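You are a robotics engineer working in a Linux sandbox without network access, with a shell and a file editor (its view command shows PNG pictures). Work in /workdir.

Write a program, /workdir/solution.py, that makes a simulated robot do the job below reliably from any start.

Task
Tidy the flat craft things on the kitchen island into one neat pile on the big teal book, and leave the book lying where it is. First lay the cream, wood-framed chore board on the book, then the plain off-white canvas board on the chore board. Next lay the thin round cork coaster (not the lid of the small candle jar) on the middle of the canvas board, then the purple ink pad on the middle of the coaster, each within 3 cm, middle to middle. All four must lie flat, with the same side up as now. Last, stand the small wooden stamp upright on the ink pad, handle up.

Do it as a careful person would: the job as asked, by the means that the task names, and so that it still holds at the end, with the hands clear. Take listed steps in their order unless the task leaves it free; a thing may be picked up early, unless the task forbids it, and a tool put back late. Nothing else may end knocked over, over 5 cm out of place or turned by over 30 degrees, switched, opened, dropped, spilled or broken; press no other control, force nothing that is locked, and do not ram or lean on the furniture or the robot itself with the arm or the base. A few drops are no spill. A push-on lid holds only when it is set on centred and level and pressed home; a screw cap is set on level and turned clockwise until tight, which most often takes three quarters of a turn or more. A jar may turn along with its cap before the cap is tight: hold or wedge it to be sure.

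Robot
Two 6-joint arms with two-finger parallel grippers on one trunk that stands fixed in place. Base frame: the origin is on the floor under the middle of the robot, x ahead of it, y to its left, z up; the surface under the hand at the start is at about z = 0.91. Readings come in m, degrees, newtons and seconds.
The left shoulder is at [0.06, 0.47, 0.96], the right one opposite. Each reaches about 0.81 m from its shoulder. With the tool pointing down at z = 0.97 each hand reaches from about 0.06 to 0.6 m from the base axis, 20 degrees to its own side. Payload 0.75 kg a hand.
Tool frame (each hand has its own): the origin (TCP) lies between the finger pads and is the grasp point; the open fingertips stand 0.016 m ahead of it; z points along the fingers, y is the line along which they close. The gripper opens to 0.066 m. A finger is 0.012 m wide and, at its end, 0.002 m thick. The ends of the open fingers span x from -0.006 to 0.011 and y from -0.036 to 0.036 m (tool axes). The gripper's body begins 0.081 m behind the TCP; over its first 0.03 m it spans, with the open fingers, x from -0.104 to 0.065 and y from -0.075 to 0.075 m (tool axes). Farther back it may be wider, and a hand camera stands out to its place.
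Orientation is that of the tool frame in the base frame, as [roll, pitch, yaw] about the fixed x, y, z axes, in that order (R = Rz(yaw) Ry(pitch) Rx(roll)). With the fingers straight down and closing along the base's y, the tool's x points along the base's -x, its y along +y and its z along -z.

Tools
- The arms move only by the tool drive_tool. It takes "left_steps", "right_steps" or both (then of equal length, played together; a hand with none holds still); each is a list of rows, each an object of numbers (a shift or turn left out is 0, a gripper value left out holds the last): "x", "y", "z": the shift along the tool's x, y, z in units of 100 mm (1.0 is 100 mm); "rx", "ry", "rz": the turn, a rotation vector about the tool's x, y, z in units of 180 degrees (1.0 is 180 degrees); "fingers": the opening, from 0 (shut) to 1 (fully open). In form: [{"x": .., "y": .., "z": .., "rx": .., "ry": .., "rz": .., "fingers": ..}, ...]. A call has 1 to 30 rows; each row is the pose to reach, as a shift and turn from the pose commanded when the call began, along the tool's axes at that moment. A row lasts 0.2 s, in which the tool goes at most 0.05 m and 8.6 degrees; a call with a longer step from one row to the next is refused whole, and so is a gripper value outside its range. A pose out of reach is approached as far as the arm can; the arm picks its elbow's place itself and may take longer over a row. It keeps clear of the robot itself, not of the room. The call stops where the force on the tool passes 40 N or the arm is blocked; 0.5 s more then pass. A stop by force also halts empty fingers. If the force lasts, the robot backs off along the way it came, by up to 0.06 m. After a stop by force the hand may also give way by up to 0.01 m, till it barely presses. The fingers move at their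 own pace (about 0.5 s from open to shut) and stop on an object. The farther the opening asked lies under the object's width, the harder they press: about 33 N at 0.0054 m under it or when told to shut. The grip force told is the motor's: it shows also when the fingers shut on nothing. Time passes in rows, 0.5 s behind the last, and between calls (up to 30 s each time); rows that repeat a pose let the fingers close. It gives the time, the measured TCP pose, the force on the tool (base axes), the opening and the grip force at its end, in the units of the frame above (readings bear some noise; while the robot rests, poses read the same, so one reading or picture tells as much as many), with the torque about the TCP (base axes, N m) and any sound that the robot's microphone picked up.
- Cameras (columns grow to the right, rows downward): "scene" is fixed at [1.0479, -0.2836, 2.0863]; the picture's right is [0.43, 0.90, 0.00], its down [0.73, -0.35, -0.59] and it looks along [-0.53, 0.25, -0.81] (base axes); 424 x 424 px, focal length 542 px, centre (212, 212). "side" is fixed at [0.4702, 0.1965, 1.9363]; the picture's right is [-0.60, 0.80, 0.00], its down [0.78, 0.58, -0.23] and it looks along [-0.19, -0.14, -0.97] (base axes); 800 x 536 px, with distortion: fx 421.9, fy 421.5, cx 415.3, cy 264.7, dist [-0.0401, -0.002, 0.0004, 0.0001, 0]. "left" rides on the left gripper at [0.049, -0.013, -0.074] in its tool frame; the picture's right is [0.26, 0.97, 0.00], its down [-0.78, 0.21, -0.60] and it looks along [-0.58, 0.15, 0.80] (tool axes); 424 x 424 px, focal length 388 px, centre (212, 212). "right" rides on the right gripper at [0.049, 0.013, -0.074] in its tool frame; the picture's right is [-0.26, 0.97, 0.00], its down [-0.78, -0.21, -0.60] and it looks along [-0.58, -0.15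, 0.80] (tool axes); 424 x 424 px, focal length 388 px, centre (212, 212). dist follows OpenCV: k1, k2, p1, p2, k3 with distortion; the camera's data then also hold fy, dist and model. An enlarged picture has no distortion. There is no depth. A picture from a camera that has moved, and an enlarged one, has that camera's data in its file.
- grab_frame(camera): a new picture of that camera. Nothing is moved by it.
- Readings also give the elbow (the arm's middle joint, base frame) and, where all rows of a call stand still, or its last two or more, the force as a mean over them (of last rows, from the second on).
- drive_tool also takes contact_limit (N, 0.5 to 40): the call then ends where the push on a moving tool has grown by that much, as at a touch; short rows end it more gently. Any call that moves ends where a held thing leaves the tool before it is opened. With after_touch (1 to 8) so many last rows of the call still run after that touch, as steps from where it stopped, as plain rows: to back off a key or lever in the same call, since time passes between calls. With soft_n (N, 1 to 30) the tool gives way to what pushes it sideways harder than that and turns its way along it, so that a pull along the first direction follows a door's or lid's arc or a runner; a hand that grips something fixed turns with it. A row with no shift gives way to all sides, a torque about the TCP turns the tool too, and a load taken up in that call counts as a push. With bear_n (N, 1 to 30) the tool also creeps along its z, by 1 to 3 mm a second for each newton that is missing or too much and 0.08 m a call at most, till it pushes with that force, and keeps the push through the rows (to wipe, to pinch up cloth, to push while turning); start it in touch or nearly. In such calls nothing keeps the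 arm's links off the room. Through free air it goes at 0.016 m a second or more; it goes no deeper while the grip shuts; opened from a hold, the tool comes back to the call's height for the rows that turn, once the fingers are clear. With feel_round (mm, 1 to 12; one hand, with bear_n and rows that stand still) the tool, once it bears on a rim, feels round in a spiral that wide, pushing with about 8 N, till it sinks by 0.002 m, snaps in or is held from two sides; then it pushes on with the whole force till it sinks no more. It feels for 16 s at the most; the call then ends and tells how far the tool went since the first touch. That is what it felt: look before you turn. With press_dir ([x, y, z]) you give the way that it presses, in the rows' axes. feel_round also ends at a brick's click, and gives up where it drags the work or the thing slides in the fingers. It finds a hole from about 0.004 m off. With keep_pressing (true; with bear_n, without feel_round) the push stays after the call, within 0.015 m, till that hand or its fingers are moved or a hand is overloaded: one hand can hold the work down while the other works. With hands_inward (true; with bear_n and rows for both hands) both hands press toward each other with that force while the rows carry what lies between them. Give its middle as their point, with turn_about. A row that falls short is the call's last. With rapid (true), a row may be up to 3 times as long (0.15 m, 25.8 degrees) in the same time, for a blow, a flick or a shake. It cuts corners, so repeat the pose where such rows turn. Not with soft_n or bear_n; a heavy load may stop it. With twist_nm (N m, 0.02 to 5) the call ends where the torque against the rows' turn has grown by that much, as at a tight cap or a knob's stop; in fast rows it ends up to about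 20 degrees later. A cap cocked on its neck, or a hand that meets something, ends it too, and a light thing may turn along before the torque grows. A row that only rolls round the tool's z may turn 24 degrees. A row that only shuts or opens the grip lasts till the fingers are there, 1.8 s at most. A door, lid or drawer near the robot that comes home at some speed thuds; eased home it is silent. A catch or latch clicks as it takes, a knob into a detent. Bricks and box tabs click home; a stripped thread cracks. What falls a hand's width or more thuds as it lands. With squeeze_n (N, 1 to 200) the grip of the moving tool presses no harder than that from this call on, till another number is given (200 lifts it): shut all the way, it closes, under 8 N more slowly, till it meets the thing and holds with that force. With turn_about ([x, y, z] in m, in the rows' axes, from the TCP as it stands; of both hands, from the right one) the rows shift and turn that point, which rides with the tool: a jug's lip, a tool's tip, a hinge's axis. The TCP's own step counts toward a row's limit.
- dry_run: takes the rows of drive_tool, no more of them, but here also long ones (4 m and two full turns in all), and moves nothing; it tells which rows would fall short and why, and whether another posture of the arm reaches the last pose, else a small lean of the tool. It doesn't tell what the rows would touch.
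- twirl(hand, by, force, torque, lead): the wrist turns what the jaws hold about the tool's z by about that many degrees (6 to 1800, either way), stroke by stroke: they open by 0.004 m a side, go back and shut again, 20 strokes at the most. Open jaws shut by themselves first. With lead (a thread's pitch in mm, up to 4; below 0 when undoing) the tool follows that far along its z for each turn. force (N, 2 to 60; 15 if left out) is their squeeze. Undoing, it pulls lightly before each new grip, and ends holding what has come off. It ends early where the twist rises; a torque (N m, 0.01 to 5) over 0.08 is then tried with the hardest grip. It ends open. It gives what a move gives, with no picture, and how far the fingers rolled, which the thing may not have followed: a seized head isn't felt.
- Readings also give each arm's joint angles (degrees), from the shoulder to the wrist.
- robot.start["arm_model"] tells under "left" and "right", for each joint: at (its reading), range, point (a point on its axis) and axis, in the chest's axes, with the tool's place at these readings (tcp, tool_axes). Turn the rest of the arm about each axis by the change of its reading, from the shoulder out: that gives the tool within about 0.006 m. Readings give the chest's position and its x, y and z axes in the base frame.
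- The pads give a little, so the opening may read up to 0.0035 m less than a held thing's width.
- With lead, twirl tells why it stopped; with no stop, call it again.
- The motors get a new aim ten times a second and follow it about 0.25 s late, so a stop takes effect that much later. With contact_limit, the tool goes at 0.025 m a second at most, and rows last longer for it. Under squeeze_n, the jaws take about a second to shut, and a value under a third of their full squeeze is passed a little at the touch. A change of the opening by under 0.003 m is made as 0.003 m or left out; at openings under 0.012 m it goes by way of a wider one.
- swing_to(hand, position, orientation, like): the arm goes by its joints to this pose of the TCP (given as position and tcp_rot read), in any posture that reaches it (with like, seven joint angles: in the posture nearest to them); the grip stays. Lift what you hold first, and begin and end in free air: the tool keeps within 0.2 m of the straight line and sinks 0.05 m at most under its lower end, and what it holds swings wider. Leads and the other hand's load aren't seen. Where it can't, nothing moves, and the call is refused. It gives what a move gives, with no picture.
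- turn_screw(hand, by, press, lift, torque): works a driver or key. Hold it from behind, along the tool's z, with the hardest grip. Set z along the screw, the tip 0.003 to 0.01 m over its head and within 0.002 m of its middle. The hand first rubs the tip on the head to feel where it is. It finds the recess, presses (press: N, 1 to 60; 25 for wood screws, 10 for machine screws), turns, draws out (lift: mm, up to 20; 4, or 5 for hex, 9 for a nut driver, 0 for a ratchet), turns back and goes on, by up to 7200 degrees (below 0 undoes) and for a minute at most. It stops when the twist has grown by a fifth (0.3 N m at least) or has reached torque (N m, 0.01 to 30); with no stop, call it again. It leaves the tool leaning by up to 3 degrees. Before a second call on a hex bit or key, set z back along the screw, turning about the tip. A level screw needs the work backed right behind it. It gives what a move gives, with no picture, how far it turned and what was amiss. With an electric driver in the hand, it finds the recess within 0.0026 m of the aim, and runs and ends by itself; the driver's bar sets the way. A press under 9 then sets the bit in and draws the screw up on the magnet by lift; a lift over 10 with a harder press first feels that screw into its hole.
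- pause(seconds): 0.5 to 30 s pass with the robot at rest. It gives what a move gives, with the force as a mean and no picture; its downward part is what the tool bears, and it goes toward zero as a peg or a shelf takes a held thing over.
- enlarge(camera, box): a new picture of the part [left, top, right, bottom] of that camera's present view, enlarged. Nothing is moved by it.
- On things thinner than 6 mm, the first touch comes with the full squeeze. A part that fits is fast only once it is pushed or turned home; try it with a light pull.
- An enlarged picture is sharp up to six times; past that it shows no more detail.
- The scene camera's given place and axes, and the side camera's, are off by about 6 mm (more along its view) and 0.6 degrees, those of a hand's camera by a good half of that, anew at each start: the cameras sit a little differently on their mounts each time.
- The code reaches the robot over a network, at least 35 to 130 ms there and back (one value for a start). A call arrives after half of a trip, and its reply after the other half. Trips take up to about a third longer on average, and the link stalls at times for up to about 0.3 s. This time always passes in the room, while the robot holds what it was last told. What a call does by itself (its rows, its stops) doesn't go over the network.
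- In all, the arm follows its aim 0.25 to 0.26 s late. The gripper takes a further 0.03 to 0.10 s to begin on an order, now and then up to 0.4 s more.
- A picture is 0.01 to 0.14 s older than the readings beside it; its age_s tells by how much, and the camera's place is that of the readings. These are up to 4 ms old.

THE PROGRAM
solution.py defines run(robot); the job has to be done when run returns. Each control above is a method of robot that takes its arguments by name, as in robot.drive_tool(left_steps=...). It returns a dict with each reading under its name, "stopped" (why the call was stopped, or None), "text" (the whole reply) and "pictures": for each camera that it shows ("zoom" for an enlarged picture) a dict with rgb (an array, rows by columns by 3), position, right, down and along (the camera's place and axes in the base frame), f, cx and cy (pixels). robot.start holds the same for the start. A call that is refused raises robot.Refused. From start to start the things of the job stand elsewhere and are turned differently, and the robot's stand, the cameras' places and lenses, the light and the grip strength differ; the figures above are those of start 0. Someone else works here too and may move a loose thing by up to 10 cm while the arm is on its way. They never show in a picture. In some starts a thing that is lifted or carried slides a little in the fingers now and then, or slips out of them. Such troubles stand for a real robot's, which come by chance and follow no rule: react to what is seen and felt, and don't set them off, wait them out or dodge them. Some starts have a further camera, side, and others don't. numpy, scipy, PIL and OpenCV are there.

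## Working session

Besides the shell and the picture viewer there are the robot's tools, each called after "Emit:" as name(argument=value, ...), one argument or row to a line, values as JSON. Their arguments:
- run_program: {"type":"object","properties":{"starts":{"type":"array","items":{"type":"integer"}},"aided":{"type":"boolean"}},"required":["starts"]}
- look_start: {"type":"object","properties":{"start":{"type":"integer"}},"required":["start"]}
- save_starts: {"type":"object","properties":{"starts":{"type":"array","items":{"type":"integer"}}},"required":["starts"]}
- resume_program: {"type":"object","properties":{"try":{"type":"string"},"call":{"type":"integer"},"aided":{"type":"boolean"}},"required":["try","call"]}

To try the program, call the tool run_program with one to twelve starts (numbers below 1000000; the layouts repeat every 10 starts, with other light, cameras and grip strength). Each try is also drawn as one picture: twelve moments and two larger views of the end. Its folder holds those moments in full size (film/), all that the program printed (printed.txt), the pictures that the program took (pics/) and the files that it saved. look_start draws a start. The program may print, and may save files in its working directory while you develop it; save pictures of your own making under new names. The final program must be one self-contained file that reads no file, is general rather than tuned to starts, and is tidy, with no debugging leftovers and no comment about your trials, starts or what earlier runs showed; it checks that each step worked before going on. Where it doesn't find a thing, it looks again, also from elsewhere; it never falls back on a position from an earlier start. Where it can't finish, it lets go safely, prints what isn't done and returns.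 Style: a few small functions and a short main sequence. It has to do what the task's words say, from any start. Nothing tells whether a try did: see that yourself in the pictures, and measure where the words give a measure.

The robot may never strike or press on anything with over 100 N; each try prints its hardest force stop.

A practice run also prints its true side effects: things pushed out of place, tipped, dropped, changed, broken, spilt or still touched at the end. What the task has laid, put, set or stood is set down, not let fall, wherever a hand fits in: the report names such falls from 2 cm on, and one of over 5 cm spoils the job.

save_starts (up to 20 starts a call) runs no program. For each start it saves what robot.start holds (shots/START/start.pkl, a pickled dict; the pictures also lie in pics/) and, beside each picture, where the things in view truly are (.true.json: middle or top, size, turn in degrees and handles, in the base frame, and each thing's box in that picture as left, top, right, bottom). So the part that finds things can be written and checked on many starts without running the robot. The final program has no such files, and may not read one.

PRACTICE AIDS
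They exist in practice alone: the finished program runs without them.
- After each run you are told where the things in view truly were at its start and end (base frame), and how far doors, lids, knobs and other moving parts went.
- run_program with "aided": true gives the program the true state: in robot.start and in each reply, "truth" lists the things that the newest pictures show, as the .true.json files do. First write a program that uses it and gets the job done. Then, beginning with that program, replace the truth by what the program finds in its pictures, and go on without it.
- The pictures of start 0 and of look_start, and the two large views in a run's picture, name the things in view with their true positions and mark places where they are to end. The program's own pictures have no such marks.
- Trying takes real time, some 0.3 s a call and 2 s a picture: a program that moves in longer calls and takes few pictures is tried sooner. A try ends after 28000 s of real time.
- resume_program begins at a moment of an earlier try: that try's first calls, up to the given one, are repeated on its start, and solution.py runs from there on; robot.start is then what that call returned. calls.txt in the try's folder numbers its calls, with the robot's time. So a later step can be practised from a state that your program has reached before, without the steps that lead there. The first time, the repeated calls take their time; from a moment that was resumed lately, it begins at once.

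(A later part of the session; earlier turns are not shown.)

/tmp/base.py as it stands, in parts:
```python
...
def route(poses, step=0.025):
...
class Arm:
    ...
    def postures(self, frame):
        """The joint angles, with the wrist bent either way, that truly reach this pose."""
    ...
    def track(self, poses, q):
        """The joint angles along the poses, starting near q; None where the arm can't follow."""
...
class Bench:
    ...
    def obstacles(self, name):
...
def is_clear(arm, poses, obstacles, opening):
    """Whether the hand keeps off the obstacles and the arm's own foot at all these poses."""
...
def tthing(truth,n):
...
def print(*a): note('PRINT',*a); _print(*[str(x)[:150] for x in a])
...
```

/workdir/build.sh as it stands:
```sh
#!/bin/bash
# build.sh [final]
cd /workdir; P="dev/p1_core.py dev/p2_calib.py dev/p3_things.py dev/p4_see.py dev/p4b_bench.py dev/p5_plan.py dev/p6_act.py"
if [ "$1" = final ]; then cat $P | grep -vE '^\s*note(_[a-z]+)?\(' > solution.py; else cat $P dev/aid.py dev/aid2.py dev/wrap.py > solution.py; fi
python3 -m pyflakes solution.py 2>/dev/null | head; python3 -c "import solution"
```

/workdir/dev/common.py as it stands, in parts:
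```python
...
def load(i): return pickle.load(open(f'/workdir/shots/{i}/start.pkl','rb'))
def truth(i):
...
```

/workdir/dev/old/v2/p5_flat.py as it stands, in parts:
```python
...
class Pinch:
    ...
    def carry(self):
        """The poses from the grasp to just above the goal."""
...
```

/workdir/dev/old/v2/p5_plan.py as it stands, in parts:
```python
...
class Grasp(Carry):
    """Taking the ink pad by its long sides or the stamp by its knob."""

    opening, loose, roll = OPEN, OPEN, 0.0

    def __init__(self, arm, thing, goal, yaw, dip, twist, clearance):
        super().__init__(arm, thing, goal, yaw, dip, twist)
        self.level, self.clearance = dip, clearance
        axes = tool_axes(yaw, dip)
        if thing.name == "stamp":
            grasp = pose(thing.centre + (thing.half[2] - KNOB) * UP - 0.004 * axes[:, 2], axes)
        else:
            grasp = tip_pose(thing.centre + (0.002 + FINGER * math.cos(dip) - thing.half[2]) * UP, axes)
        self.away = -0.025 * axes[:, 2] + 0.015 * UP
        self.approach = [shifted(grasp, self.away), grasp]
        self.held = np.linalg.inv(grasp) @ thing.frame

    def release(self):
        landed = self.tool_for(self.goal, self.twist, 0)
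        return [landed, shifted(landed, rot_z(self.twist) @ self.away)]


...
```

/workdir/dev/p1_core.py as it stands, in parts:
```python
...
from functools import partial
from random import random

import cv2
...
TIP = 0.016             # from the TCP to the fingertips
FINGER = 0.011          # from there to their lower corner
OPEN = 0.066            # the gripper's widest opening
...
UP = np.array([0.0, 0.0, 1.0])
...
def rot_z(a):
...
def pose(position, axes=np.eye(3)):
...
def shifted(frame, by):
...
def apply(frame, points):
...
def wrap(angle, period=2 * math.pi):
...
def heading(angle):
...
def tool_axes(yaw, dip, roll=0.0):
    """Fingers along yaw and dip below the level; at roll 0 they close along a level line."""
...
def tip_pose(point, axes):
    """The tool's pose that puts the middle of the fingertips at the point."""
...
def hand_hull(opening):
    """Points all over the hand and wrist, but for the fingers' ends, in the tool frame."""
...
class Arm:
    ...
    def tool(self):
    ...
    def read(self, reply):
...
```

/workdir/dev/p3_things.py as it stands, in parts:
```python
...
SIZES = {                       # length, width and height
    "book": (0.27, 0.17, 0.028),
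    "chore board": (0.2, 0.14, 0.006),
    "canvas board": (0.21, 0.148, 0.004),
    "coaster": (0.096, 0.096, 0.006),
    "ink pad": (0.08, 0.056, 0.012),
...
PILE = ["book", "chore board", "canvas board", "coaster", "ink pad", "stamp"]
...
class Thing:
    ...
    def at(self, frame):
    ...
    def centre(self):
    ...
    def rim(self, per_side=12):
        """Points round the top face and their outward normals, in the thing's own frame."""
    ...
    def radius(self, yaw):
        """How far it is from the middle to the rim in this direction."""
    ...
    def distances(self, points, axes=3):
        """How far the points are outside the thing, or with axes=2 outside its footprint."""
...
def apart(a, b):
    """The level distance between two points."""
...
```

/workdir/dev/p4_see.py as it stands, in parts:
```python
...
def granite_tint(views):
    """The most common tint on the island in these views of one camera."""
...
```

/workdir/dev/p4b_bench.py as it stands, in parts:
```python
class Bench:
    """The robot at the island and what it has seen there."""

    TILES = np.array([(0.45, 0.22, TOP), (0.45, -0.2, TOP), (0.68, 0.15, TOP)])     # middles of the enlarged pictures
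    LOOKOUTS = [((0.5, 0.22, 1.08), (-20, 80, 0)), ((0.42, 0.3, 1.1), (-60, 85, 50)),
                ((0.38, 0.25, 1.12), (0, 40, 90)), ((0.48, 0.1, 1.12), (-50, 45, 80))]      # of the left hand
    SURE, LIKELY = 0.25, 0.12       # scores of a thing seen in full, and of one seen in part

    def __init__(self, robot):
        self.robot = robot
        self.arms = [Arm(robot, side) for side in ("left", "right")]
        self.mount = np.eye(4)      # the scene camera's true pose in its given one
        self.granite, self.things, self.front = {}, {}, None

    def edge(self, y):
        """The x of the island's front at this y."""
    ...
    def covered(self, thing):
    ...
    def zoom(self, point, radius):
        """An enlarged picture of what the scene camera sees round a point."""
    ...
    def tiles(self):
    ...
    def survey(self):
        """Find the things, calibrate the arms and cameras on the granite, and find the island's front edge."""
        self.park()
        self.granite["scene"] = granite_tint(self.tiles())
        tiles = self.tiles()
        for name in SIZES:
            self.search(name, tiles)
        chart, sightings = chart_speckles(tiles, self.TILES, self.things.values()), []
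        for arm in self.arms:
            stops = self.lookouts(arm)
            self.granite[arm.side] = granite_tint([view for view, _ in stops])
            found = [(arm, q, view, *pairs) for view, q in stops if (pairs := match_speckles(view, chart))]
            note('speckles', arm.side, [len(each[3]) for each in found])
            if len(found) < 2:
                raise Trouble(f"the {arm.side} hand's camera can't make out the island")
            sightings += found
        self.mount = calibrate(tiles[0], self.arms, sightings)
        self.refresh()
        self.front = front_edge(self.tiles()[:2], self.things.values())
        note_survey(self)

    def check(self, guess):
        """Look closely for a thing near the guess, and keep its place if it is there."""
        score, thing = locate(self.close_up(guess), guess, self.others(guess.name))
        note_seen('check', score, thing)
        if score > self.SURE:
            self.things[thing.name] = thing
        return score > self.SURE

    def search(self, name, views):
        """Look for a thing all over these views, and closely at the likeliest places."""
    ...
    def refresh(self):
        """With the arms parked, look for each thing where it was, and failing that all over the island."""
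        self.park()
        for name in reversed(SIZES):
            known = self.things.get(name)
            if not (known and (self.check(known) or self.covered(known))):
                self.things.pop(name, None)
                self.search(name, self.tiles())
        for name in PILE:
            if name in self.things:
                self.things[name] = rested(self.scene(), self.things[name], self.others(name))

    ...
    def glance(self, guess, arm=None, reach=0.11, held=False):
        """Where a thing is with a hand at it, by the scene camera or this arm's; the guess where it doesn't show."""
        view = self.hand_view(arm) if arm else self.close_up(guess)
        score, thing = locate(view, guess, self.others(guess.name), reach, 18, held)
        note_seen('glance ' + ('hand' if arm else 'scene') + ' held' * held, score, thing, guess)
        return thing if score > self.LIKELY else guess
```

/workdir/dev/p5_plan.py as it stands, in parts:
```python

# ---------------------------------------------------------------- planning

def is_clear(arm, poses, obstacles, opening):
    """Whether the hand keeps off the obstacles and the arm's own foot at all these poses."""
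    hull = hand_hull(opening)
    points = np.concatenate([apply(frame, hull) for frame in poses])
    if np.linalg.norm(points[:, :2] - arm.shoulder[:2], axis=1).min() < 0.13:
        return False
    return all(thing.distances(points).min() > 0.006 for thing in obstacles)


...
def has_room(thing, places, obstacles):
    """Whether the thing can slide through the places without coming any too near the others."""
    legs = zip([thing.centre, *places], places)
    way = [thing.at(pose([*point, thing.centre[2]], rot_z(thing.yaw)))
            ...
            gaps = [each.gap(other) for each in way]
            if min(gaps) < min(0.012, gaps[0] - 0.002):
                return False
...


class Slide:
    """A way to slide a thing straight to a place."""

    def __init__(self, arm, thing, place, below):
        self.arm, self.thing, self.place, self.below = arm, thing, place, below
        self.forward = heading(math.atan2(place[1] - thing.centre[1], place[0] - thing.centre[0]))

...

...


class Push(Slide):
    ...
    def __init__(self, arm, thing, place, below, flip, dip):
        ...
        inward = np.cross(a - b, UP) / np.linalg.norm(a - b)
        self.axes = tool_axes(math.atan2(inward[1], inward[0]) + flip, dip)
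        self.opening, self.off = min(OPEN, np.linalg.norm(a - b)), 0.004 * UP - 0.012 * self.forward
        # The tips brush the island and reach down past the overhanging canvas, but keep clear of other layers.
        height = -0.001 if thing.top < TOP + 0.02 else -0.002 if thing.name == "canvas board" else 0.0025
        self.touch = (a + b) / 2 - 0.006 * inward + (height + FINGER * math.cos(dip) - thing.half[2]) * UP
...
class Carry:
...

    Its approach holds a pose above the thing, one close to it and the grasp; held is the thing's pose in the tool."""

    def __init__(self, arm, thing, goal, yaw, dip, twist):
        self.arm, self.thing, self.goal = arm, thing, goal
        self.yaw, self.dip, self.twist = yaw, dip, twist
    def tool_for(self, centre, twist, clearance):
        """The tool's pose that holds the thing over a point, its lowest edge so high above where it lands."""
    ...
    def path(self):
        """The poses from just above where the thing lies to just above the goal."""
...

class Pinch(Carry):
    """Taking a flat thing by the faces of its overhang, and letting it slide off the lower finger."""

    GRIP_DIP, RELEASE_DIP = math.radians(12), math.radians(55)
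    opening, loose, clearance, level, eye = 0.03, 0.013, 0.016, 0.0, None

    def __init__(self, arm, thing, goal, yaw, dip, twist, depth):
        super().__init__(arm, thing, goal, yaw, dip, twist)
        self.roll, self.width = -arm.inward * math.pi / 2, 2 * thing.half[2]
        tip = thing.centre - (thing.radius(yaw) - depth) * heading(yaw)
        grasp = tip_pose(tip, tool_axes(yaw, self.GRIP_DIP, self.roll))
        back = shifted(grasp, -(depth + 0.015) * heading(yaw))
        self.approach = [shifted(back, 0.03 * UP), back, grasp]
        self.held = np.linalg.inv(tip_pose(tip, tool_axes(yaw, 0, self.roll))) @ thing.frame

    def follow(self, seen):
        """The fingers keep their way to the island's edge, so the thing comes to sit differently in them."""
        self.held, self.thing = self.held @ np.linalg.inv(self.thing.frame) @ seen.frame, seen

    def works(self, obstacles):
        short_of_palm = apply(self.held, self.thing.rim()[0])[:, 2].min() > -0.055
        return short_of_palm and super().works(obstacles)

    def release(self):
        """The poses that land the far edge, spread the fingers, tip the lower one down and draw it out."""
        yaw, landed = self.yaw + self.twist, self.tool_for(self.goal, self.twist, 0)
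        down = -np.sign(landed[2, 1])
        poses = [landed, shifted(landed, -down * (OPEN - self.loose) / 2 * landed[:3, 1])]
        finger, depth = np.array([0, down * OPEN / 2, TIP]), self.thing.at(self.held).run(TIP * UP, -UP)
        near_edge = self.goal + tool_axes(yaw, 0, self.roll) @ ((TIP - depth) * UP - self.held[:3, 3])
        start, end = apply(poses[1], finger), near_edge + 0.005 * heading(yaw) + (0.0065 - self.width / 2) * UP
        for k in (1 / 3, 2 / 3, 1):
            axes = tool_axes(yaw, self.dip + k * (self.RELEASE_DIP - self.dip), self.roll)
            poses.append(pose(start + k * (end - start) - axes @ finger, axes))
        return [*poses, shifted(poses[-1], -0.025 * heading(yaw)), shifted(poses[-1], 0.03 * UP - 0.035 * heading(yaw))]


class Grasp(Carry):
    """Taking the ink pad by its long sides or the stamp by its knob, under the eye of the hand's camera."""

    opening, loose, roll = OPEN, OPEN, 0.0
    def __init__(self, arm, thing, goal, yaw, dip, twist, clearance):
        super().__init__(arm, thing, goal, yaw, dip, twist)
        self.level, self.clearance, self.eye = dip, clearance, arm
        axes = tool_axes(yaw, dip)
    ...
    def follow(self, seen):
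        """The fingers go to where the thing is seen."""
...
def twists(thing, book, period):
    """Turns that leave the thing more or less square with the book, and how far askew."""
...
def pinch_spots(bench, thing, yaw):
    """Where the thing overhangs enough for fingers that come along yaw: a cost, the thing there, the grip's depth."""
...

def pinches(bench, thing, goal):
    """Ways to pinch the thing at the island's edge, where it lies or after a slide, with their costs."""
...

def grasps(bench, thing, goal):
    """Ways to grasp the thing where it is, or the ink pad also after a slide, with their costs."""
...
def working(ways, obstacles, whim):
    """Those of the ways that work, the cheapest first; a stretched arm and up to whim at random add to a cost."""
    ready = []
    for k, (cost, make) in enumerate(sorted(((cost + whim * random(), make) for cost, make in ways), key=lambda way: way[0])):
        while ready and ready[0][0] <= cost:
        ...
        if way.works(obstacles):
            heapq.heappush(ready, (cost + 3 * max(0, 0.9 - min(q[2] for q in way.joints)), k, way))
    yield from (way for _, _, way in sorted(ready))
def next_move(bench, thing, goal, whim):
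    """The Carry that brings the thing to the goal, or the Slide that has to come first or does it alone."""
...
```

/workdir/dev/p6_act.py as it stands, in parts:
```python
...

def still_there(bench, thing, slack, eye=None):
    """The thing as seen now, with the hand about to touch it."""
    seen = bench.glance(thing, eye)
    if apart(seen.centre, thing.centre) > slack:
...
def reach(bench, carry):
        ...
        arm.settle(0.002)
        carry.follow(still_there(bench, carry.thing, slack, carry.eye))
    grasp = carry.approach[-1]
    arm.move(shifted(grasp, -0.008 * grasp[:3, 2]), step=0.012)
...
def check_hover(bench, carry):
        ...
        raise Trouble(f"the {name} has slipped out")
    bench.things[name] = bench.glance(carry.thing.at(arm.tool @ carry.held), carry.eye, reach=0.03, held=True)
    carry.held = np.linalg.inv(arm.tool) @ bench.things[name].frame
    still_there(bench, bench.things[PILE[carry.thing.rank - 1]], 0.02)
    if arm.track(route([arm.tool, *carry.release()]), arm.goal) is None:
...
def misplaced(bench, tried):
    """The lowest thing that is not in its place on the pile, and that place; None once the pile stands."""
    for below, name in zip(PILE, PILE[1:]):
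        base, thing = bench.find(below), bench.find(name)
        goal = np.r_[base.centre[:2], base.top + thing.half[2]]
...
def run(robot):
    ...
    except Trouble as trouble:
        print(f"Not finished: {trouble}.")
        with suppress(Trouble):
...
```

View /workdir/runs/011_start20/film.png

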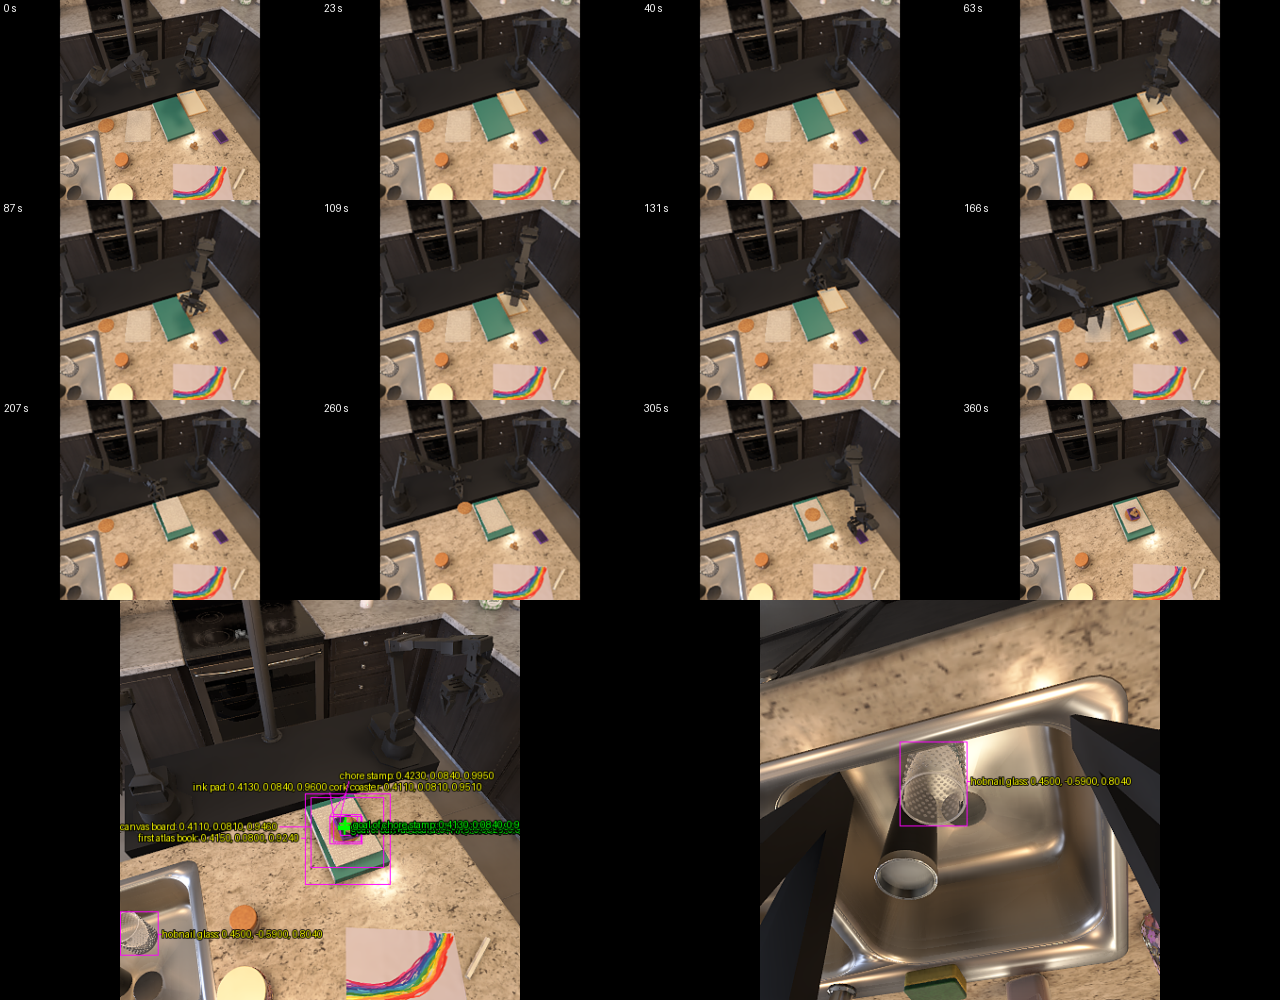

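```bash
cd /workdir; cat runs/012_start24/notes.txt | tail -12 | cut -c1-200; echo; cat runs/013_start24/notes.txt | tail -14 | cut -c1-200; diff runs/012_start24/solution.py runs/013_start24/solution.py | head -60
```

```text
    ~~~~^^^^^^^^^^
  File "solution.py", line 1261, in show
    bench.zoom(tip,0.06)
    ~~~~~~~~~~^^^^^^^^^^
  File "solution.py", line 656, in zoom
    reply = self.robot.enlarge(camera="scene", box=np.r_[middle - half, middle + half].tolist())
  File "solution.py", line 1289, in g
    assert n==name,('replay differs',len(s.log),n,name)
           ^^^^^^^
AssertionError: ('replay differs', 73, 'drive_tool', 'enlarge')

[73] real 9 cpu 10

[131]    lifted   tip [0.2594, -0.0999, 0.9914] miss [-0.002, -0.0003, -0.002] F [1.6, -0.7, -8.0] w 0.0029
[133]    hover    tip [0.3399, 0.1395, 0.994] miss [0.0008, 0.0007, 0.0004] F [2.5, -11.3, -9.4] w 0.0029
[134]       glance scene held canvas board 0.46 [0.422, 0.086, 0.981] 0 tilt 7 vs guess [2, 1, 0] 0 vs truth [3, 3, 2] 1 tilt 8
[135]       glance scene chore board 0.18 [0.417, 0.086, 0.941] 0  vs guess [-2, 0, 0] 1 vs truth [0, 4, 0] 0 tilt 0
[139] landed tip along -97.2 z 31.9 dip 7 thing along -0.0 180.0 8 [0.943, 0.983] [2.4, -1.2, 7.6]
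[142] loose tip along -98.4 z 25.5 dip 8 thing along -0.9 180.0 7 [0.944, 0.977] [-0.2, 0.2, 3.2]
[146] spread tip along -95.8 z 28.2 dip 7 thing along 2.2 180.0 7 [0.943, 0.98] [-1.3, -0.4, -11.7]
[149] away0 tip along -104.0 z 22.6 dip 23 thing along -2.3 180.0 7 [0.944, 0.978] [-1.1, -2.4, -9.6]
[152] away1 tip along -111.4 z 15.1 dip 39 thing along -2.3 180.0 7 [0.944, 0.974] [-5.7, 9.6, -3.1]
[155] away2 tip along -118.4 z 8.6 dip 54 thing along -3.6 -180.0 6 [0.944, 0.971] [-6.5, 9.6, -3.6]
[158] away3 tip along -146.0 z 4.8 dip 55 thing along -30.8 -180.0 5 [0.944, 0.968] [7.5, -10.8, -0.2]
[161] away4 tip along -154.9 z 37.2 dip 54 thing along -34.7 -179.0 12 [0.944, 0.993] [1.9, 0.4, -9.0]
[161] STATE
[161] real 66 cpu 12
1249a1250
> _sd=set_down
1250a1252
>     if len(_REC.log)+12<len(_REC.old): return _sd(bench,carry)
```

```bash
cd /workdir; cp -r dev/p*.py dev/old/ 2>/dev/null; python3 - <<'P'
import re
def sub(path, old, new, count=1):
    s=open(path).read()
    assert s.count(old)>=1, (path, old)
    open(path,'w').write(s.replace(old,new,count))
p='dev/p5_plan.py'
sub(p,'''    hull = hand_hull(opening)
    points = np.concatenate([apply(frame, hull) for frame in poses])
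    if np.linalg.norm(points[:, :2] - arm.shoulder[:2], axis=1).min() < 0.13:
        return False
    return all(thing.distances(points).min() > 0.006 for thing in obstacles)
''','''    hull, ends = hand_hull(opening), list(itertools.product((-0.006, FINGER), (-opening / 2, opening / 2), [TIP]))
    hull, ends = (np.concatenate([apply(frame, points) for frame in poses]) for points in (hull, ends))
    if np.linalg.norm(hull[:, :2] - arm.shoulder[:2], axis=1).min() < 0.13:
        return False
    if any(np.any(thing.distances(ends[ends[:, 2] < thing.top - 0.003], 2) < 0.005) for thing in obstacles if thing.name in SIZES):
        return False
    return all(thing.distances(hull).min() > 0.006 for thing in obstacles)
''')
sub(p,'min(0.012, gaps[0] - 0.002)','min(0.008, gaps[0] - 0.002)')
sub(p,'''class Slide:
    """A way to slide a thing straight to a place."""
''','''class Slide:
    """A way to slide a thing straight to a place."""

    slant = 0.0
''')
sub(p,'''        self.axes = tool_axes(math.atan2(inward[1], inward[0]) + flip, dip)
''','''        self.axes = tool_axes(math.atan2(inward[1], inward[0]) + flip, dip)
        self.slant = math.acos(min(1, inward @ self.forward))
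''')
sub(p,'else 0.0025','else 0.0035')
sub(p,'''    Its approach holds a pose above the thing, one close to it and the grasp; held is the thing's pose in the tool."""
''','''    Its approach holds a pose above the thing, one close to it and the grasp; held is the thing's pose in the tool."""

    slant, exact = 0.0, True
''')
s=open(p).read()
a=s.index('class Pinch(Carry):'); b=s.index('class Grasp(Carry):')
s=s[:a]+'''class Pinch(Carry):
    """Taking a flat thing by the faces of its overhang, and letting it slide off the lower finger."""

    GRIP_DIP = math.radians(12)
    opening, loose, clearance, level = 0.03, 0.013, 0.016, 0.0

    def __init__(self, arm, thing, goal, yaw, dip, twist, depth):
        super().__init__(arm, thing, goal, yaw, dip, twist)
        self.roll, self.width = -arm.inward * math.pi / 2, 2 * thing.half[2]
        tip = thing.centre - (thing.radius(yaw) - depth) * heading(yaw)
        grasp = tip_pose(tip, tool_axes(yaw, self.GRIP_DIP, self.roll))
        back = shifted(grasp, -(depth + 0.015) * heading(yaw))
        self.approach = [shifted(back, 0.03 * UP), back, grasp]
        self.held = np.linalg.inv(tip_pose(tip, tool_axes(yaw, 0, self.roll))) @ thing.frame

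    def works(self, obstacles):
        short_of_palm = apply(self.held, self.thing.rim()[0])[:, 2].min() > -0.055
        return short_of_palm and super().works(obstacles)

    def parting(self, depth):
        """Where the lower fingertip lets go: how far in from the rim, how high over the base, and at what dip."""
        return 0.005, 0.0065, math.radians(55)

    def release(self):
        """The poses that land the far edge, spread the fingers, let the near edge down and draw the fingers out."""
        yaw, landed = self.yaw + self.twist, self.tool_for(self.goal, self.twist, 0)
        down = -np.sign(landed[2, 1])
        poses = [landed, shifted(landed, -down * (OPEN - self.loose) / 2 * landed[:3, 1])]
        finger, depth = np.array([0, down * OPEN / 2, TIP]), self.thing.at(self.held).run(TIP * UP, -UP)
        near_edge = self.goal + tool_axes(yaw, 0, self.roll) @ ((TIP - depth) * UP - self.held[:3, 3])
        inset, height, dip = self.parting(depth)
        start, end = apply(poses[1], finger), near_edge + inset * heading(yaw) + (height - self.width / 2) * UP
        for k in (1 / 3, 2 / 3, 1):
            axes = tool_axes(yaw, self.dip + k * (dip - self.dip), self.roll)
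            poses.append(pose(start + k * (end - start) - axes @ finger, axes))
        out = shifted(poses[-1], -(inset + 0.02) * heading(yaw))
        return [*poses, out, shifted(out, 0.03 * UP - 0.01 * heading(yaw))]


class Lay(Pinch):
    """Laying a pinched board so that it overhangs the book, beside which the lower finger can sink."""

    exact = False

    def parting(self, depth):
        return depth, -0.004 - depth * math.tan(self.dip), self.dip


'''+s[b:]
s=s.replace('''"""Taking the ink pad by its long sides or the stamp by its knob, under the eye of the hand's camera."""''','''"""Taking the ink pad by its long sides or the stamp by its knob."""''')
s=s.replace("self.level, self.clearance, self.eye = dip, clearance, arm","self.level, self.clearance = dip, clearance")
s=s.replace('''    def follow(self, seen):
        """The fingers go to where the thing is seen."""
        off = (seen.centre - self.thing.centre) * [1, 1, 0]
''','''    def centre_on(self, seen):
        """Shift the fingers along their closing line to where the thing is seen."""
        across = self.approach[-1][:3, 1]
        off = (seen.centre - self.thing.centre) @ across * across
''')
a=s.index('def pinches(bench'); b=s.index('def grasps(bench')
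s=s[:a]+'''def overhangs(bench, board, goal, yaw, reach):
    """Places short of the goal where a board lies firm while fingertips at this reach from its middle clear the book."""
    book, base = bench.things["book"], bench.things[PILE[board.rank - 1]]
    for side in book.yaw + np.arange(4) * math.pi / 2:
        if math.cos(yaw - side) > 0.4:
            way_out = book.run(goal - reach * heading(yaw), -heading(side)) + 0.009 + 0.009 * abs(math.sin(yaw - side))
            place = goal - way_out * heading(side)
            if base.distances(place, 2) < -0.016:
                yield place


def pinches(bench, thing, goal):
    """Ways to pinch the thing at the island's edge, where it lies or after a slide, with their costs."""
    kind = Pinch if thing.round else Lay
    for yaw, (askew, twist) in itertools.product(np.radians(np.arange(-50, 51, 10)), twists(thing, bench.things["book"], math.pi)):
        for extra, lying, depth in pinch_spots(bench, thing, yaw):
            places = [goal] if kind.exact else overhangs(bench, thing, goal, yaw + twist, thing.radius(yaw) - depth)
            for place, arm, dip in itertools.product(places, bench.arms, np.radians([8, 14, 20, 26])):
                cost = extra + 5 * askew + 0.3 * abs(yaw) + 0.15 * abs(twist) + thing.radius(yaw) * (2 + 15 * math.sin(dip))
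                yield cost + 2 * apart(arm.shoulder, lying.centre), partial(kind, arm, lying, place, yaw, dip, twist, depth)


'''+s[b:]
s=s.replace('''"""Those of the ways that work, the cheapest first; a stretched arm and up to whim at random add to a cost."""''','''"""Those of the ways that work, the cheapest first; a stretched arm, a slanting push and a whim add to a cost."""''')
s=s.replace('''            heapq.heappush(ready, (cost + 3 * max(0, 0.9 - min(q[2] for q in way.joints)), k, way))''','''            strain = max(0, 0.9 - min(q[2] for q in way.joints)) + max(0, way.slant - 0.3)
            heapq.heappush(ready, (cost + 3 * strain, k, way))''')
s=s.replace("whim * random()","whim * DICE.random()")
s=s.replace('''# ---------------------------------------------------------------- planning
''','''# ---------------------------------------------------------------- planning

DICE = np.random.default_rng(0)
''')
s=s.replace('''DICE = np.random.default_rng(0)

def''','''DICE = np.random.default_rng(0)


def''')
open(p,'w').write(s)
sub('dev/p1_core.py','from random import random\n','')

p='dev/p4b_bench.py'
sub(p,'SURE, LIKELY = 0.25, 0.12 ','SURE, LIKELY = 0.28, 0.14 ')
sub(p,'''        self.granite["scene"] = granite_tint(self.tiles())
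''','''        self.granite["scene"] = granite_tint([self.zoom(self.TILES.mean(axis=0), 0.42)])
''')
sub(p,'''    def check(self, guess):
        """Look closely for a thing near the guess, and keep its place if it is there."""''','''    def check(self, guess, least=SURE):
        """Look closely for a thing near the guess, and keep its place if it shows at least this well."""''')
sub(p,'''        if score > self.SURE:
            self.things[thing.name] = thing
        return score > self.SURE
''','''        if score > least:
            self.things[thing.name] = thing
        return score > least
''')
sub(p,'''            known = self.things.get(name)
            if not (known and (self.check(known) or self.covered(known))):
                self.things.pop(name, None)
                self.search(name, self.tiles())
''','''            known = self.things.get(name)
            if known and (self.check(known) or self.covered(known)):
                continue
            if not (self.search(name, self.tiles()) or known and self.check(known, self.LIKELY)):
                self.things.pop(name, None)
''')
sub(p,'''        return thing if score > self.LIKELY else guess''','''        return thing if score > (self.LIKELY if apart(thing.centre, guess.centre) < 0.012 else self.SURE) else guess''')
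sub(p,'''        self.granite, self.things, self.front = {}, {}, None
''','''        self.granite, self.things, self.front = {}, {}, None
        self.layers = 1             # how many things of the pile are known to be in place
''')

p='dev/p6_act.py'
sub(p,'def still_there(bench, thing, slack, eye=None):','def still_there(bench, thing, slack):')
sub(p,'seen = bench.glance(thing, eye)','seen = bench.glance(thing)')
sub(p,'''        carry.follow(still_there(bench, carry.thing, slack, carry.eye))
''','''        still_there(bench, carry.thing, slack)
    if isinstance(carry, Grasp):
        carry.centre_on(bench.glance(carry.thing, arm, reach=0.006))
''')
sub(p,'''    bench.things[name] = bench.glance(carry.thing.at(arm.tool @ carry.held), carry.eye, reach=0.03, held=True)
    carry.held = np.linalg.inv(arm.tool) @ bench.things[name].frame
''','''    bench.things[name] = bench.glance(carry.thing.at(arm.tool @ carry.held), reach=0.03, held=True)
    if carry.exact:
        carry.held = np.linalg.inv(arm.tool) @ bench.things[name].frame
''')
sub(p,'''    for below, name in zip(PILE, PILE[1:]):
''','''    for bench.layers, (below, name) in enumerate(zip(PILE, PILE[1:]), 1):
''')
sub(p,'''print(f"Not finished: {trouble}.")''','''print(f"Not finished, as {trouble}. Still to go on the pile: {', '.join(PILE[bench.layers:])}.")''')
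P
cat > dev/t_plan.py <<'P'
import sys,time; sys.path.insert(0,'/workdir'); sys.path.insert(0,'/workdir/dev')
import common, solution as S, numpy as np
from multiprocessing import Pool
class Rb: pass
def one(i):
    out=[]
    r=Rb(); r.start=common.load(i%10); tr=common.truth(i%10); b=S.Bench(r)
    b.things=T={n:S.tthing(tr,n) for n in S.NAMES}; book=T['book']; b.front=(0,book.centre[0]-0.155); sup=book
    for n in S.PILE[1:]:
        goal=np.r_[book.centre[:2],sup.top+T[n].half[2]]
        for k in range(6):
            t=T[n]; t0=time.time(); p=S.next_move(b,t,goal,0)
            if isinstance(p,S.Slide):
                out.append((i,n.ljust(12),p.arm.side[0],type(p).__name__,(np.array(p.place[:2])-t.centre[:2]).round(3),'slant',round(np.degrees(p.slant)),'dip',round(np.degrees(np.arcsin(-p.axes[2,2]))),'elb',round(min(q[2] for q in p.joints),2),round(time.time()-t0,1))); T[n]=t.lying(p.place,p.below)
            elif p:
                out.append((i,n.ljust(12),p.arm.side[0],type(p).__name__,'phi',round(np.degrees(S.wrap(t.yaw,np.pi))),'in',round(p.thing.centre[0]-b.edge(0),3),'ytd',np.degrees([p.yaw,p.twist,p.dip]).round(),p.clearance,'askew',round(np.degrees(S.wrap(t.yaw+p.twist-book.yaw,np.pi))),(p.goal-goal)[:2].round(3),'elb',round(min(q[2] for q in p.joints),2),round(time.time()-t0,1)))
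                T[n]=t.at(S.pose(p.goal,S.rot_z(t.yaw+p.twist)))
            else: out.append((i,n,'NONE',time.time()-t0)); break
            if S.apart(T[n].centre,goal)<.005: break
        sup=T[n]=T[n].at(S.pose(goal,S.rot_z(T[n].yaw)))
    return out
for out in Pool(4).map(one,range(10)):
    for l in out: print(*l)
P
./build.sh; nproc; python3 dev/t_plan.py | grep -v "ink pad\|stamp"
```

```text
2
0 chore board  l Push [-0.021  0.008] slant 19 dip 90 elb 1.32 0.5
0 chore board  l Lay phi -2 in 0.063 ytd [0. 3. 8.] 0.016 askew 0 [-0.076 -0.001] elb 1.82 0.3
0 chore board  l Push [0.076 0.001] slant 1 dip 90 elb 1.35 0.0
0 canvas board r Push [-0.057  0.003] slant 15 dip 75 elb 0.94 0.4
0 canvas board r Lay phi -18 in 0.073 ytd [ 0. 19.  8.] 0.016 askew 0 [-0.073 -0.001] elb 1.61 0.3
0 canvas board l Push [0.073 0.001] slant 1 dip 90 elb 1.36 0.0
0 coaster      r Push [-0.043  0.244] slant 0 dip 90 elb 1.67 1.0
0 coaster      r Pinch phi -85 in 0.021 ytd [ 0. 30. 26.] 0.016 askew -56 [0. 0.] elb 0.92 0.9
1 chore board  l Drag [-0.063 -0.006] slant 0 dip 90 elb 1.67 0.6
1 chore board  l Lay phi 45 in 0.062 ytd [  0. -44.   8.] 0.016 askew 0 [-0.103 -0.002] elb 2.44 0.3
1 chore board  l Push [0.103 0.002] slant 1 dip 90 elb 1.08 0.0
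1 canvas board r Push [-0.056  0.02 ] slant 21 dip 90 elb 1.06 0.5
1 canvas board r Lay phi 1 in 0.068 ytd [0. 0. 8.] 0.016 askew 0 [-0.071 -0.001] elb 1.36 0.3
1 canvas board l Push [0.071 0.001] slant 1 dip 90 elb 1.09 0.0
1 coaster      r Push [-0.169  0.233] slant 0 dip 90 elb 1.56 1.0
1 coaster      r Pinch phi -31 in 0.021 ytd [ 0. 15. 26.] 0.016 askew -17 [0. 0.] elb 1.08 0.8
2 chore board  l Push [-0.073  0.004] slant 6 dip 90 elb 1.54 2.3
2 chore board  l Lay phi -87 in 0.031 ytd [ 30. -67.   8.] 0.016 askew 25 [-0.114 -0.002] elb 2.16 3.8
2 chore board  l Push [0.114 0.002] slant 24 dip 90 elb 1.36 0.1
2 canvas board r Push [-0.014 -0.002] slant 14 dip 75 elb 1.01 0.5
2 canvas board r Lay phi -4 in 0.068 ytd [0. 5. 8.] 0.016 askew 0 [-0.072 -0.001] elb 1.22 0.4
2 canvas board l Push [0.072 0.001] slant 1 dip 90 elb 1.36 0.0
2 coaster      r Push [-0.103  0.228] slant 0 dip 90 elb 1.61 1.0
2 coaster      r Pinch phi 79 in 0.021 ytd [ 0. 30. 26.] 0.016 askew -72 [0. 0.] elb 0.92 0.9
3 chore board  l Push [-0.03  -0.033] slant 27 dip 90 elb 1.56 0.3
3 chore board  l Lay phi -16 in 0.067 ytd [ 0. 17.  8.] 0.016 askew 0 [-0.077 -0.001] elb 1.1 0.2
3 chore board  l Push [0.077 0.001] slant 1 dip 90 elb 0.87 0.1
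3 canvas board r Push [-0.068 -0.001] slant 3 dip 60 elb 1.13 0.4
3 canvas board r Lay phi -2 in 0.068 ytd [0. 3. 8.] 0.016 askew 0 [-0.071 -0.001] elb 1.45 0.3
3 canvas board l Push [0.071 0.001] slant 0 dip 90 elb 0.9 0.0
3 coaster      r Push [-0.051  0.22 ] slant 0 dip 90 elb 1.69 0.9
3 coaster      r Pinch phi 45 in 0.021 ytd [ 0. 15. 26.] 0.016 askew 59 [0. 0.] elb 0.9 0.9
4 chore board  l Drag [-0.028 -0.007] slant 0 dip 90 elb 1.94 0.6
4 chore board  l Lay phi 65 in 0.05 ytd [ 30. -64.   8.] 0.016 askew 0 [-0.076 -0.001] elb 2.13 0.4
4 chore board  l Push [0.076 0.001] slant 1 dip 90 elb 1.35 0.1
4 canvas board r Push [-0.051  0.006] slant 14 dip 90 elb 0.82 0.4
4 canvas board r Lay phi 22 in 0.061 ytd [ 20. -21.   8.] 0.016 askew 0 [-0.071 -0.001] elb 0.96 0.4
4 canvas board l Push [0.071 0.001] slant 1 dip 90 elb 1.36 0.0
4 coaster      r Push [-0.09   0.239] slant 0 dip 90 elb 1.63 1.0
4 coaster      r Pinch phi -77 in 0.021 ytd [ 0. 30. 26.] 0.016 askew -48 [0. 0.] elb 0.92 0.8
5 chore board  l Drag [-0.034 -0.014] slant 0 dip 90 elb 1.9 0.7
5 chore board  l Lay phi 73 in 0.057 ytd [ 40. -72.   8.] 0.016 askew 0 [-0.076 -0.001] elb 1.93 0.3
5 chore board  l Push [0.076 0.001] slant 1 dip 90 elb 1.35 0.0
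5 canvas board r Push [-0.073  0.019] slant 9 dip 75 elb 1.08 0.5
5 canvas board r Lay phi -6 in 0.069 ytd [0. 7. 8.] 0.016 askew 0 [-0.072 -0.001] elb 1.28 0.4
5 canvas board l Push [0.072 0.001] slant 1 dip 90 elb 1.36 0.0
5 coaster      r Push [-0.032  0.223] slant 0 dip 90 elb 1.67 1.1
5 coaster      r Pinch phi -3 in 0.021 ytd [ 0. 30. 26.] 0.016 askew 26 [0. 0.] elb 0.92 0.9
6 chore board  l Drag [-0.052 -0.033] slant 0 dip 90 elb 1.87 0.7
6 chore board  l Lay phi -19 in 0.067 ytd [20. 20. 20.] 0.016 askew 0 [-0.089 -0.002] elb 0.95 0.4
6 chore board  l Push [0.089 0.002] slant 1 dip 90 elb 1.56 0.0
6 canvas board r Push [-0.045  0.018] slant 22 dip 75 elb 1.05 0.5
6 canvas board r Lay phi 1 in 0.067 ytd [10.  0.  8.] 0.016 askew 0 [-0.072 -0.001] elb 1.03 0.4
6 canvas board l Push [0.072 0.001] slant 1 dip 90 elb 1.57 0.0
6 coaster      r Push [-0.171  0.248] slant 0 dip 90 elb 1.35 1.5
6 coaster      l Pinch phi -84 in 0.021 ytd [ 0.  0. 26.] 0.016 askew -85 [0. 0.] elb 1.33 1.4
7 chore board  l Push [-0.047 -0.016] slant 19 dip 90 elb 1.26 0.5
7 chore board  l Lay phi 38 in 0.061 ytd [ 10. -37.   8.] 0.016 askew 0 [-0.077 -0.001] elb 2.39 0.3
7 chore board  l Push [0.077 0.001] slant 1 dip 90 elb 1.19 0.0
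7 canvas board r Push [-0.039  0.004] slant 6 dip 60 elb 1.12 0.5
7 canvas board r Lay phi -12 in 0.07 ytd [ 0. 13.  8.] 0.016 askew 0 [-0.073 -0.001] elb 1.44 0.3
7 canvas board l Push [0.073 0.001] slant 0 dip 90 elb 1.2 0.0
7 coaster      r Push [-0.092  0.228] slant 0 dip 90 elb 1.47 2.3
7 coaster      l Pinch phi -82 in 0.021 ytd [ 0.  0. 26.] 0.016 askew -83 [0. 0.] elb 0.96 1.8
8 chore board  l Push [-0.111  0.005] slant 27 dip 90 elb 1.26 0.6
8 chore board  l Lay phi 61 in 0.047 ytd [ 30. -60.   8.] 0.016 askew 0 [-0.077 -0.001] elb 2.15 0.4
8 chore board  l Push [0.077 0.001] slant 1 dip 90 elb 1.35 0.0
8 canvas board r Push [-0.044  0.008] slant 10 dip 75 elb 1.11 0.5
8 canvas board r Lay phi 0 in 0.068 ytd [0. 1. 8.] 0.016 askew 0 [-0.071 -0.001] elb 1.06 0.4
8 canvas board l Push [0.071 0.001] slant 1 dip 90 elb 1.36 0.1
8 coaster      r Push [-0.138  0.236] slant 0 dip 90 elb 1.58 1.0
8 coaster      r Pinch phi 84 in 0.021 ytd [ 0. 30. 26.] 0.016 askew -67 [0. 0.] elb 0.92 0.7
9 chore board  l Drag [-0.077 -0.033] slant 0 dip 90 elb 1.6 0.5
9 chore board  l Lay phi -16 in 0.067 ytd [ 0. 17.  8.] 0.016 askew 0 [-0.077 -0.001] elb 1.08 0.3
9 chore board  l Push [0.077 0.001] slant 1 dip 90 elb 1.08 0.1
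9 canvas board r Push [-0.093  0.01 ] slant 6 dip 90 elb 1.17 0.7
9 canvas board r Lay phi -90 in 0.037 ytd [ 0. 91. 20.] 0.016 askew 0 [ 0.001 -0.052] elb 1.72 0.6
9 canvas board r Push [-0.001  0.052] slant 0 dip 75 elb 1.09 0.1
9 coaster      r Push [-0.167  0.233] slant 0 dip 90 elb 1.57 1.1
9 coaster      r Pinch phi 84 in 0.021 ytd [ 0. 15. 26.] 0.016 askew -82 [0. 0.] elb 1.08 0.7
```

```bash
cd /workdir; cat > /tmp/why.py <<'P'
import sys,time; sys.path.insert(0,'/workdir'); sys.path.insert(0,'/workdir/dev')
import common, solution as S, numpy as np, collections
class Rb: pass
i=2
r=Rb(); r.start=common.load(i%10); tr=common.truth(i%10); b=S.Bench(r)
b.things=T={n:S.tthing(tr,n) for n in S.NAMES}; book=T['book']; b.front=(0,book.centre[0]-0.155); sup=book
n='chore board'; goal=np.r_[book.centre[:2],sup.top+T[n].half[2]]; obs=b.obstacles(n)
print(book.centre,T[n].centre)
for cost,mk in sorted(S.pinches(b,T[n],goal),key=lambda w:w[0]):
    p=mk()
    if p.arm.side!='left' or abs(S.wrap(p.thing.yaw+p.twist-book.yaw,np.pi))>.1 or p.twist>0: continue
    if not p.arm.postures(p.approach[-1]): continue
    path,rel=p.path(),p.release(); poses=[*p.approach,*path,*rel]
    why=[k for k,f in enumerate(poses) if not p.arm.postures(f)]
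    if not why:
        for q in p.arm.postures(poses[0]):
            t=p.arm.track(S.route(poses),q); why.append(None if t is None else round(min(abs(x[4]) for x in t),2))
        why+=[S.is_clear(p.arm,[ps[0],*S.route(ps)],obs,w) for ps,w in ((p.approach,p.opening),([p.approach[-1],*path,rel[0]],p.loose),(rel[1:],S.OPEN))]
    print(round(cost,2),np.degrees([p.yaw,p.twist,p.dip]).round(),(p.goal-goal)[:2].round(3),why,p.works(obs))
P
python3 /tmp/why.py | head -40
```

```text
[0.415 0.08  0.924] [0.364 0.285 0.913]
1.72 [  0. -92.   8.] [-0.001  0.056] [None, np.float64(0.93), False, False, False] False
1.77 [ 10. -92.   8.] [-0.001  0.057] [None, np.float64(0.92), True, False, False] False
1.78 [-10. -92.   8.] [-0.001  0.058] [None, np.float64(0.89), False, False, False] False
1.83 [  0. -92.  14.] [-0.001  0.056] [None, np.float64(0.59), False, False, False] False
1.83 [ 20. -92.   8.] [-0.001  0.058] [None, np.float64(0.9), True, False, False] False
1.88 [ 10. -92.  14.] [-0.001  0.057] [None, np.float64(0.6), True, False, False] False
1.89 [-10. -92.  14.] [-0.001  0.058] [None, np.float64(0.51), False, False, False] False
1.91 [ 30. -92.   8.] [-0.001  0.057] [None, np.float64(0.88), True, False, False] False
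1.93 [  0. -92.  20.] [-0.001  0.056] [None, None, False, False, True] False
1.94 [ 20. -92.  14.] [-0.001  0.058] [None, np.float64(0.59), True, False, False] False
1.98 [ 10. -92.  20.] [-0.001  0.057] [None, np.float64(0.32), True, False, True] False
2.0 [-10. -92.  20.] [-0.001  0.058] [None, None, False, False, True] False
2.0 [ 40. -92.   8.] [-0.118 -0.002] [np.float64(0.84), True, True, False] False
2.0 [ 40. -92.   8.] [-0.001  0.055] [None, True, False, False] False
2.03 [ 30. -92.  14.] [-0.001  0.057] [None, np.float64(0.57), True, False, False] False
2.03 [  0. -92.  26.] [-0.001  0.056] [None, None, False, False, True] False
2.05 [ 20. -92.  20.] [-0.001  0.058] [None, np.float64(0.31), True, False, False] False
2.09 [ 10. -92.  26.] [-0.001  0.057] [None, None, True, False, True] False
2.1 [-10. -92.  26.] [-0.001  0.058] [None, None, False, False, True] False
2.11 [ 50. -92.   8.] [-0.099 -0.002] [np.float64(0.93), False, False, False] False
2.11 [ 50. -92.   8.] [-0.001  0.053] [None, False, False, False] False
2.13 [ 40. -92.  14.] [-0.118 -0.002] [np.float64(0.56), True, True, False] False
2.13 [ 40. -92.  14.] [-0.001  0.055] [None, True, True, False] False
2.15 [ 30. -92.  20.] [-0.001  0.057] [None, np.float64(0.29), True, False, True] False
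2.16 [ 20. -92.  26.] [-0.001  0.058] [None, None, True, False, True] False
2.26 [ 30. -92.  26.] [-0.001  0.057] [None, None, True, True, True] False
2.26 [ 40. -92.  20.] [-0.118 -0.002] [np.float64(0.32), True, True, False] False
2.26 [ 40. -92.  20.] [-0.001  0.055] [None, True, True, False] False
2.27 [ 50. -92.  14.] [-0.099 -0.002] [np.float64(0.7), False, False, False] False
2.27 [ 50. -92.  14.] [-0.001  0.053] [None, False, False, False] False
2.39 [ 40. -92.  26.] [-0.118 -0.002] [np.float64(0.21), True, True, False] False
2.39 [ 40. -92.  26.] [-0.001  0.055] [None, True, True, True] False
2.43 [ 50. -92.  20.] [-0.099 -0.002] [np.float64(0.53), False, False, False] False
2.43 [ 50. -92.  20.] [-0.001  0.053] [None, False, False, False] False
2.58 [ 50. -92.  26.] [-0.099 -0.002] [np.float64(0.45), False, False, False] False
2.58 [ 50. -92.  26.] [-0.001  0.053] [None, False, False, False] False
```

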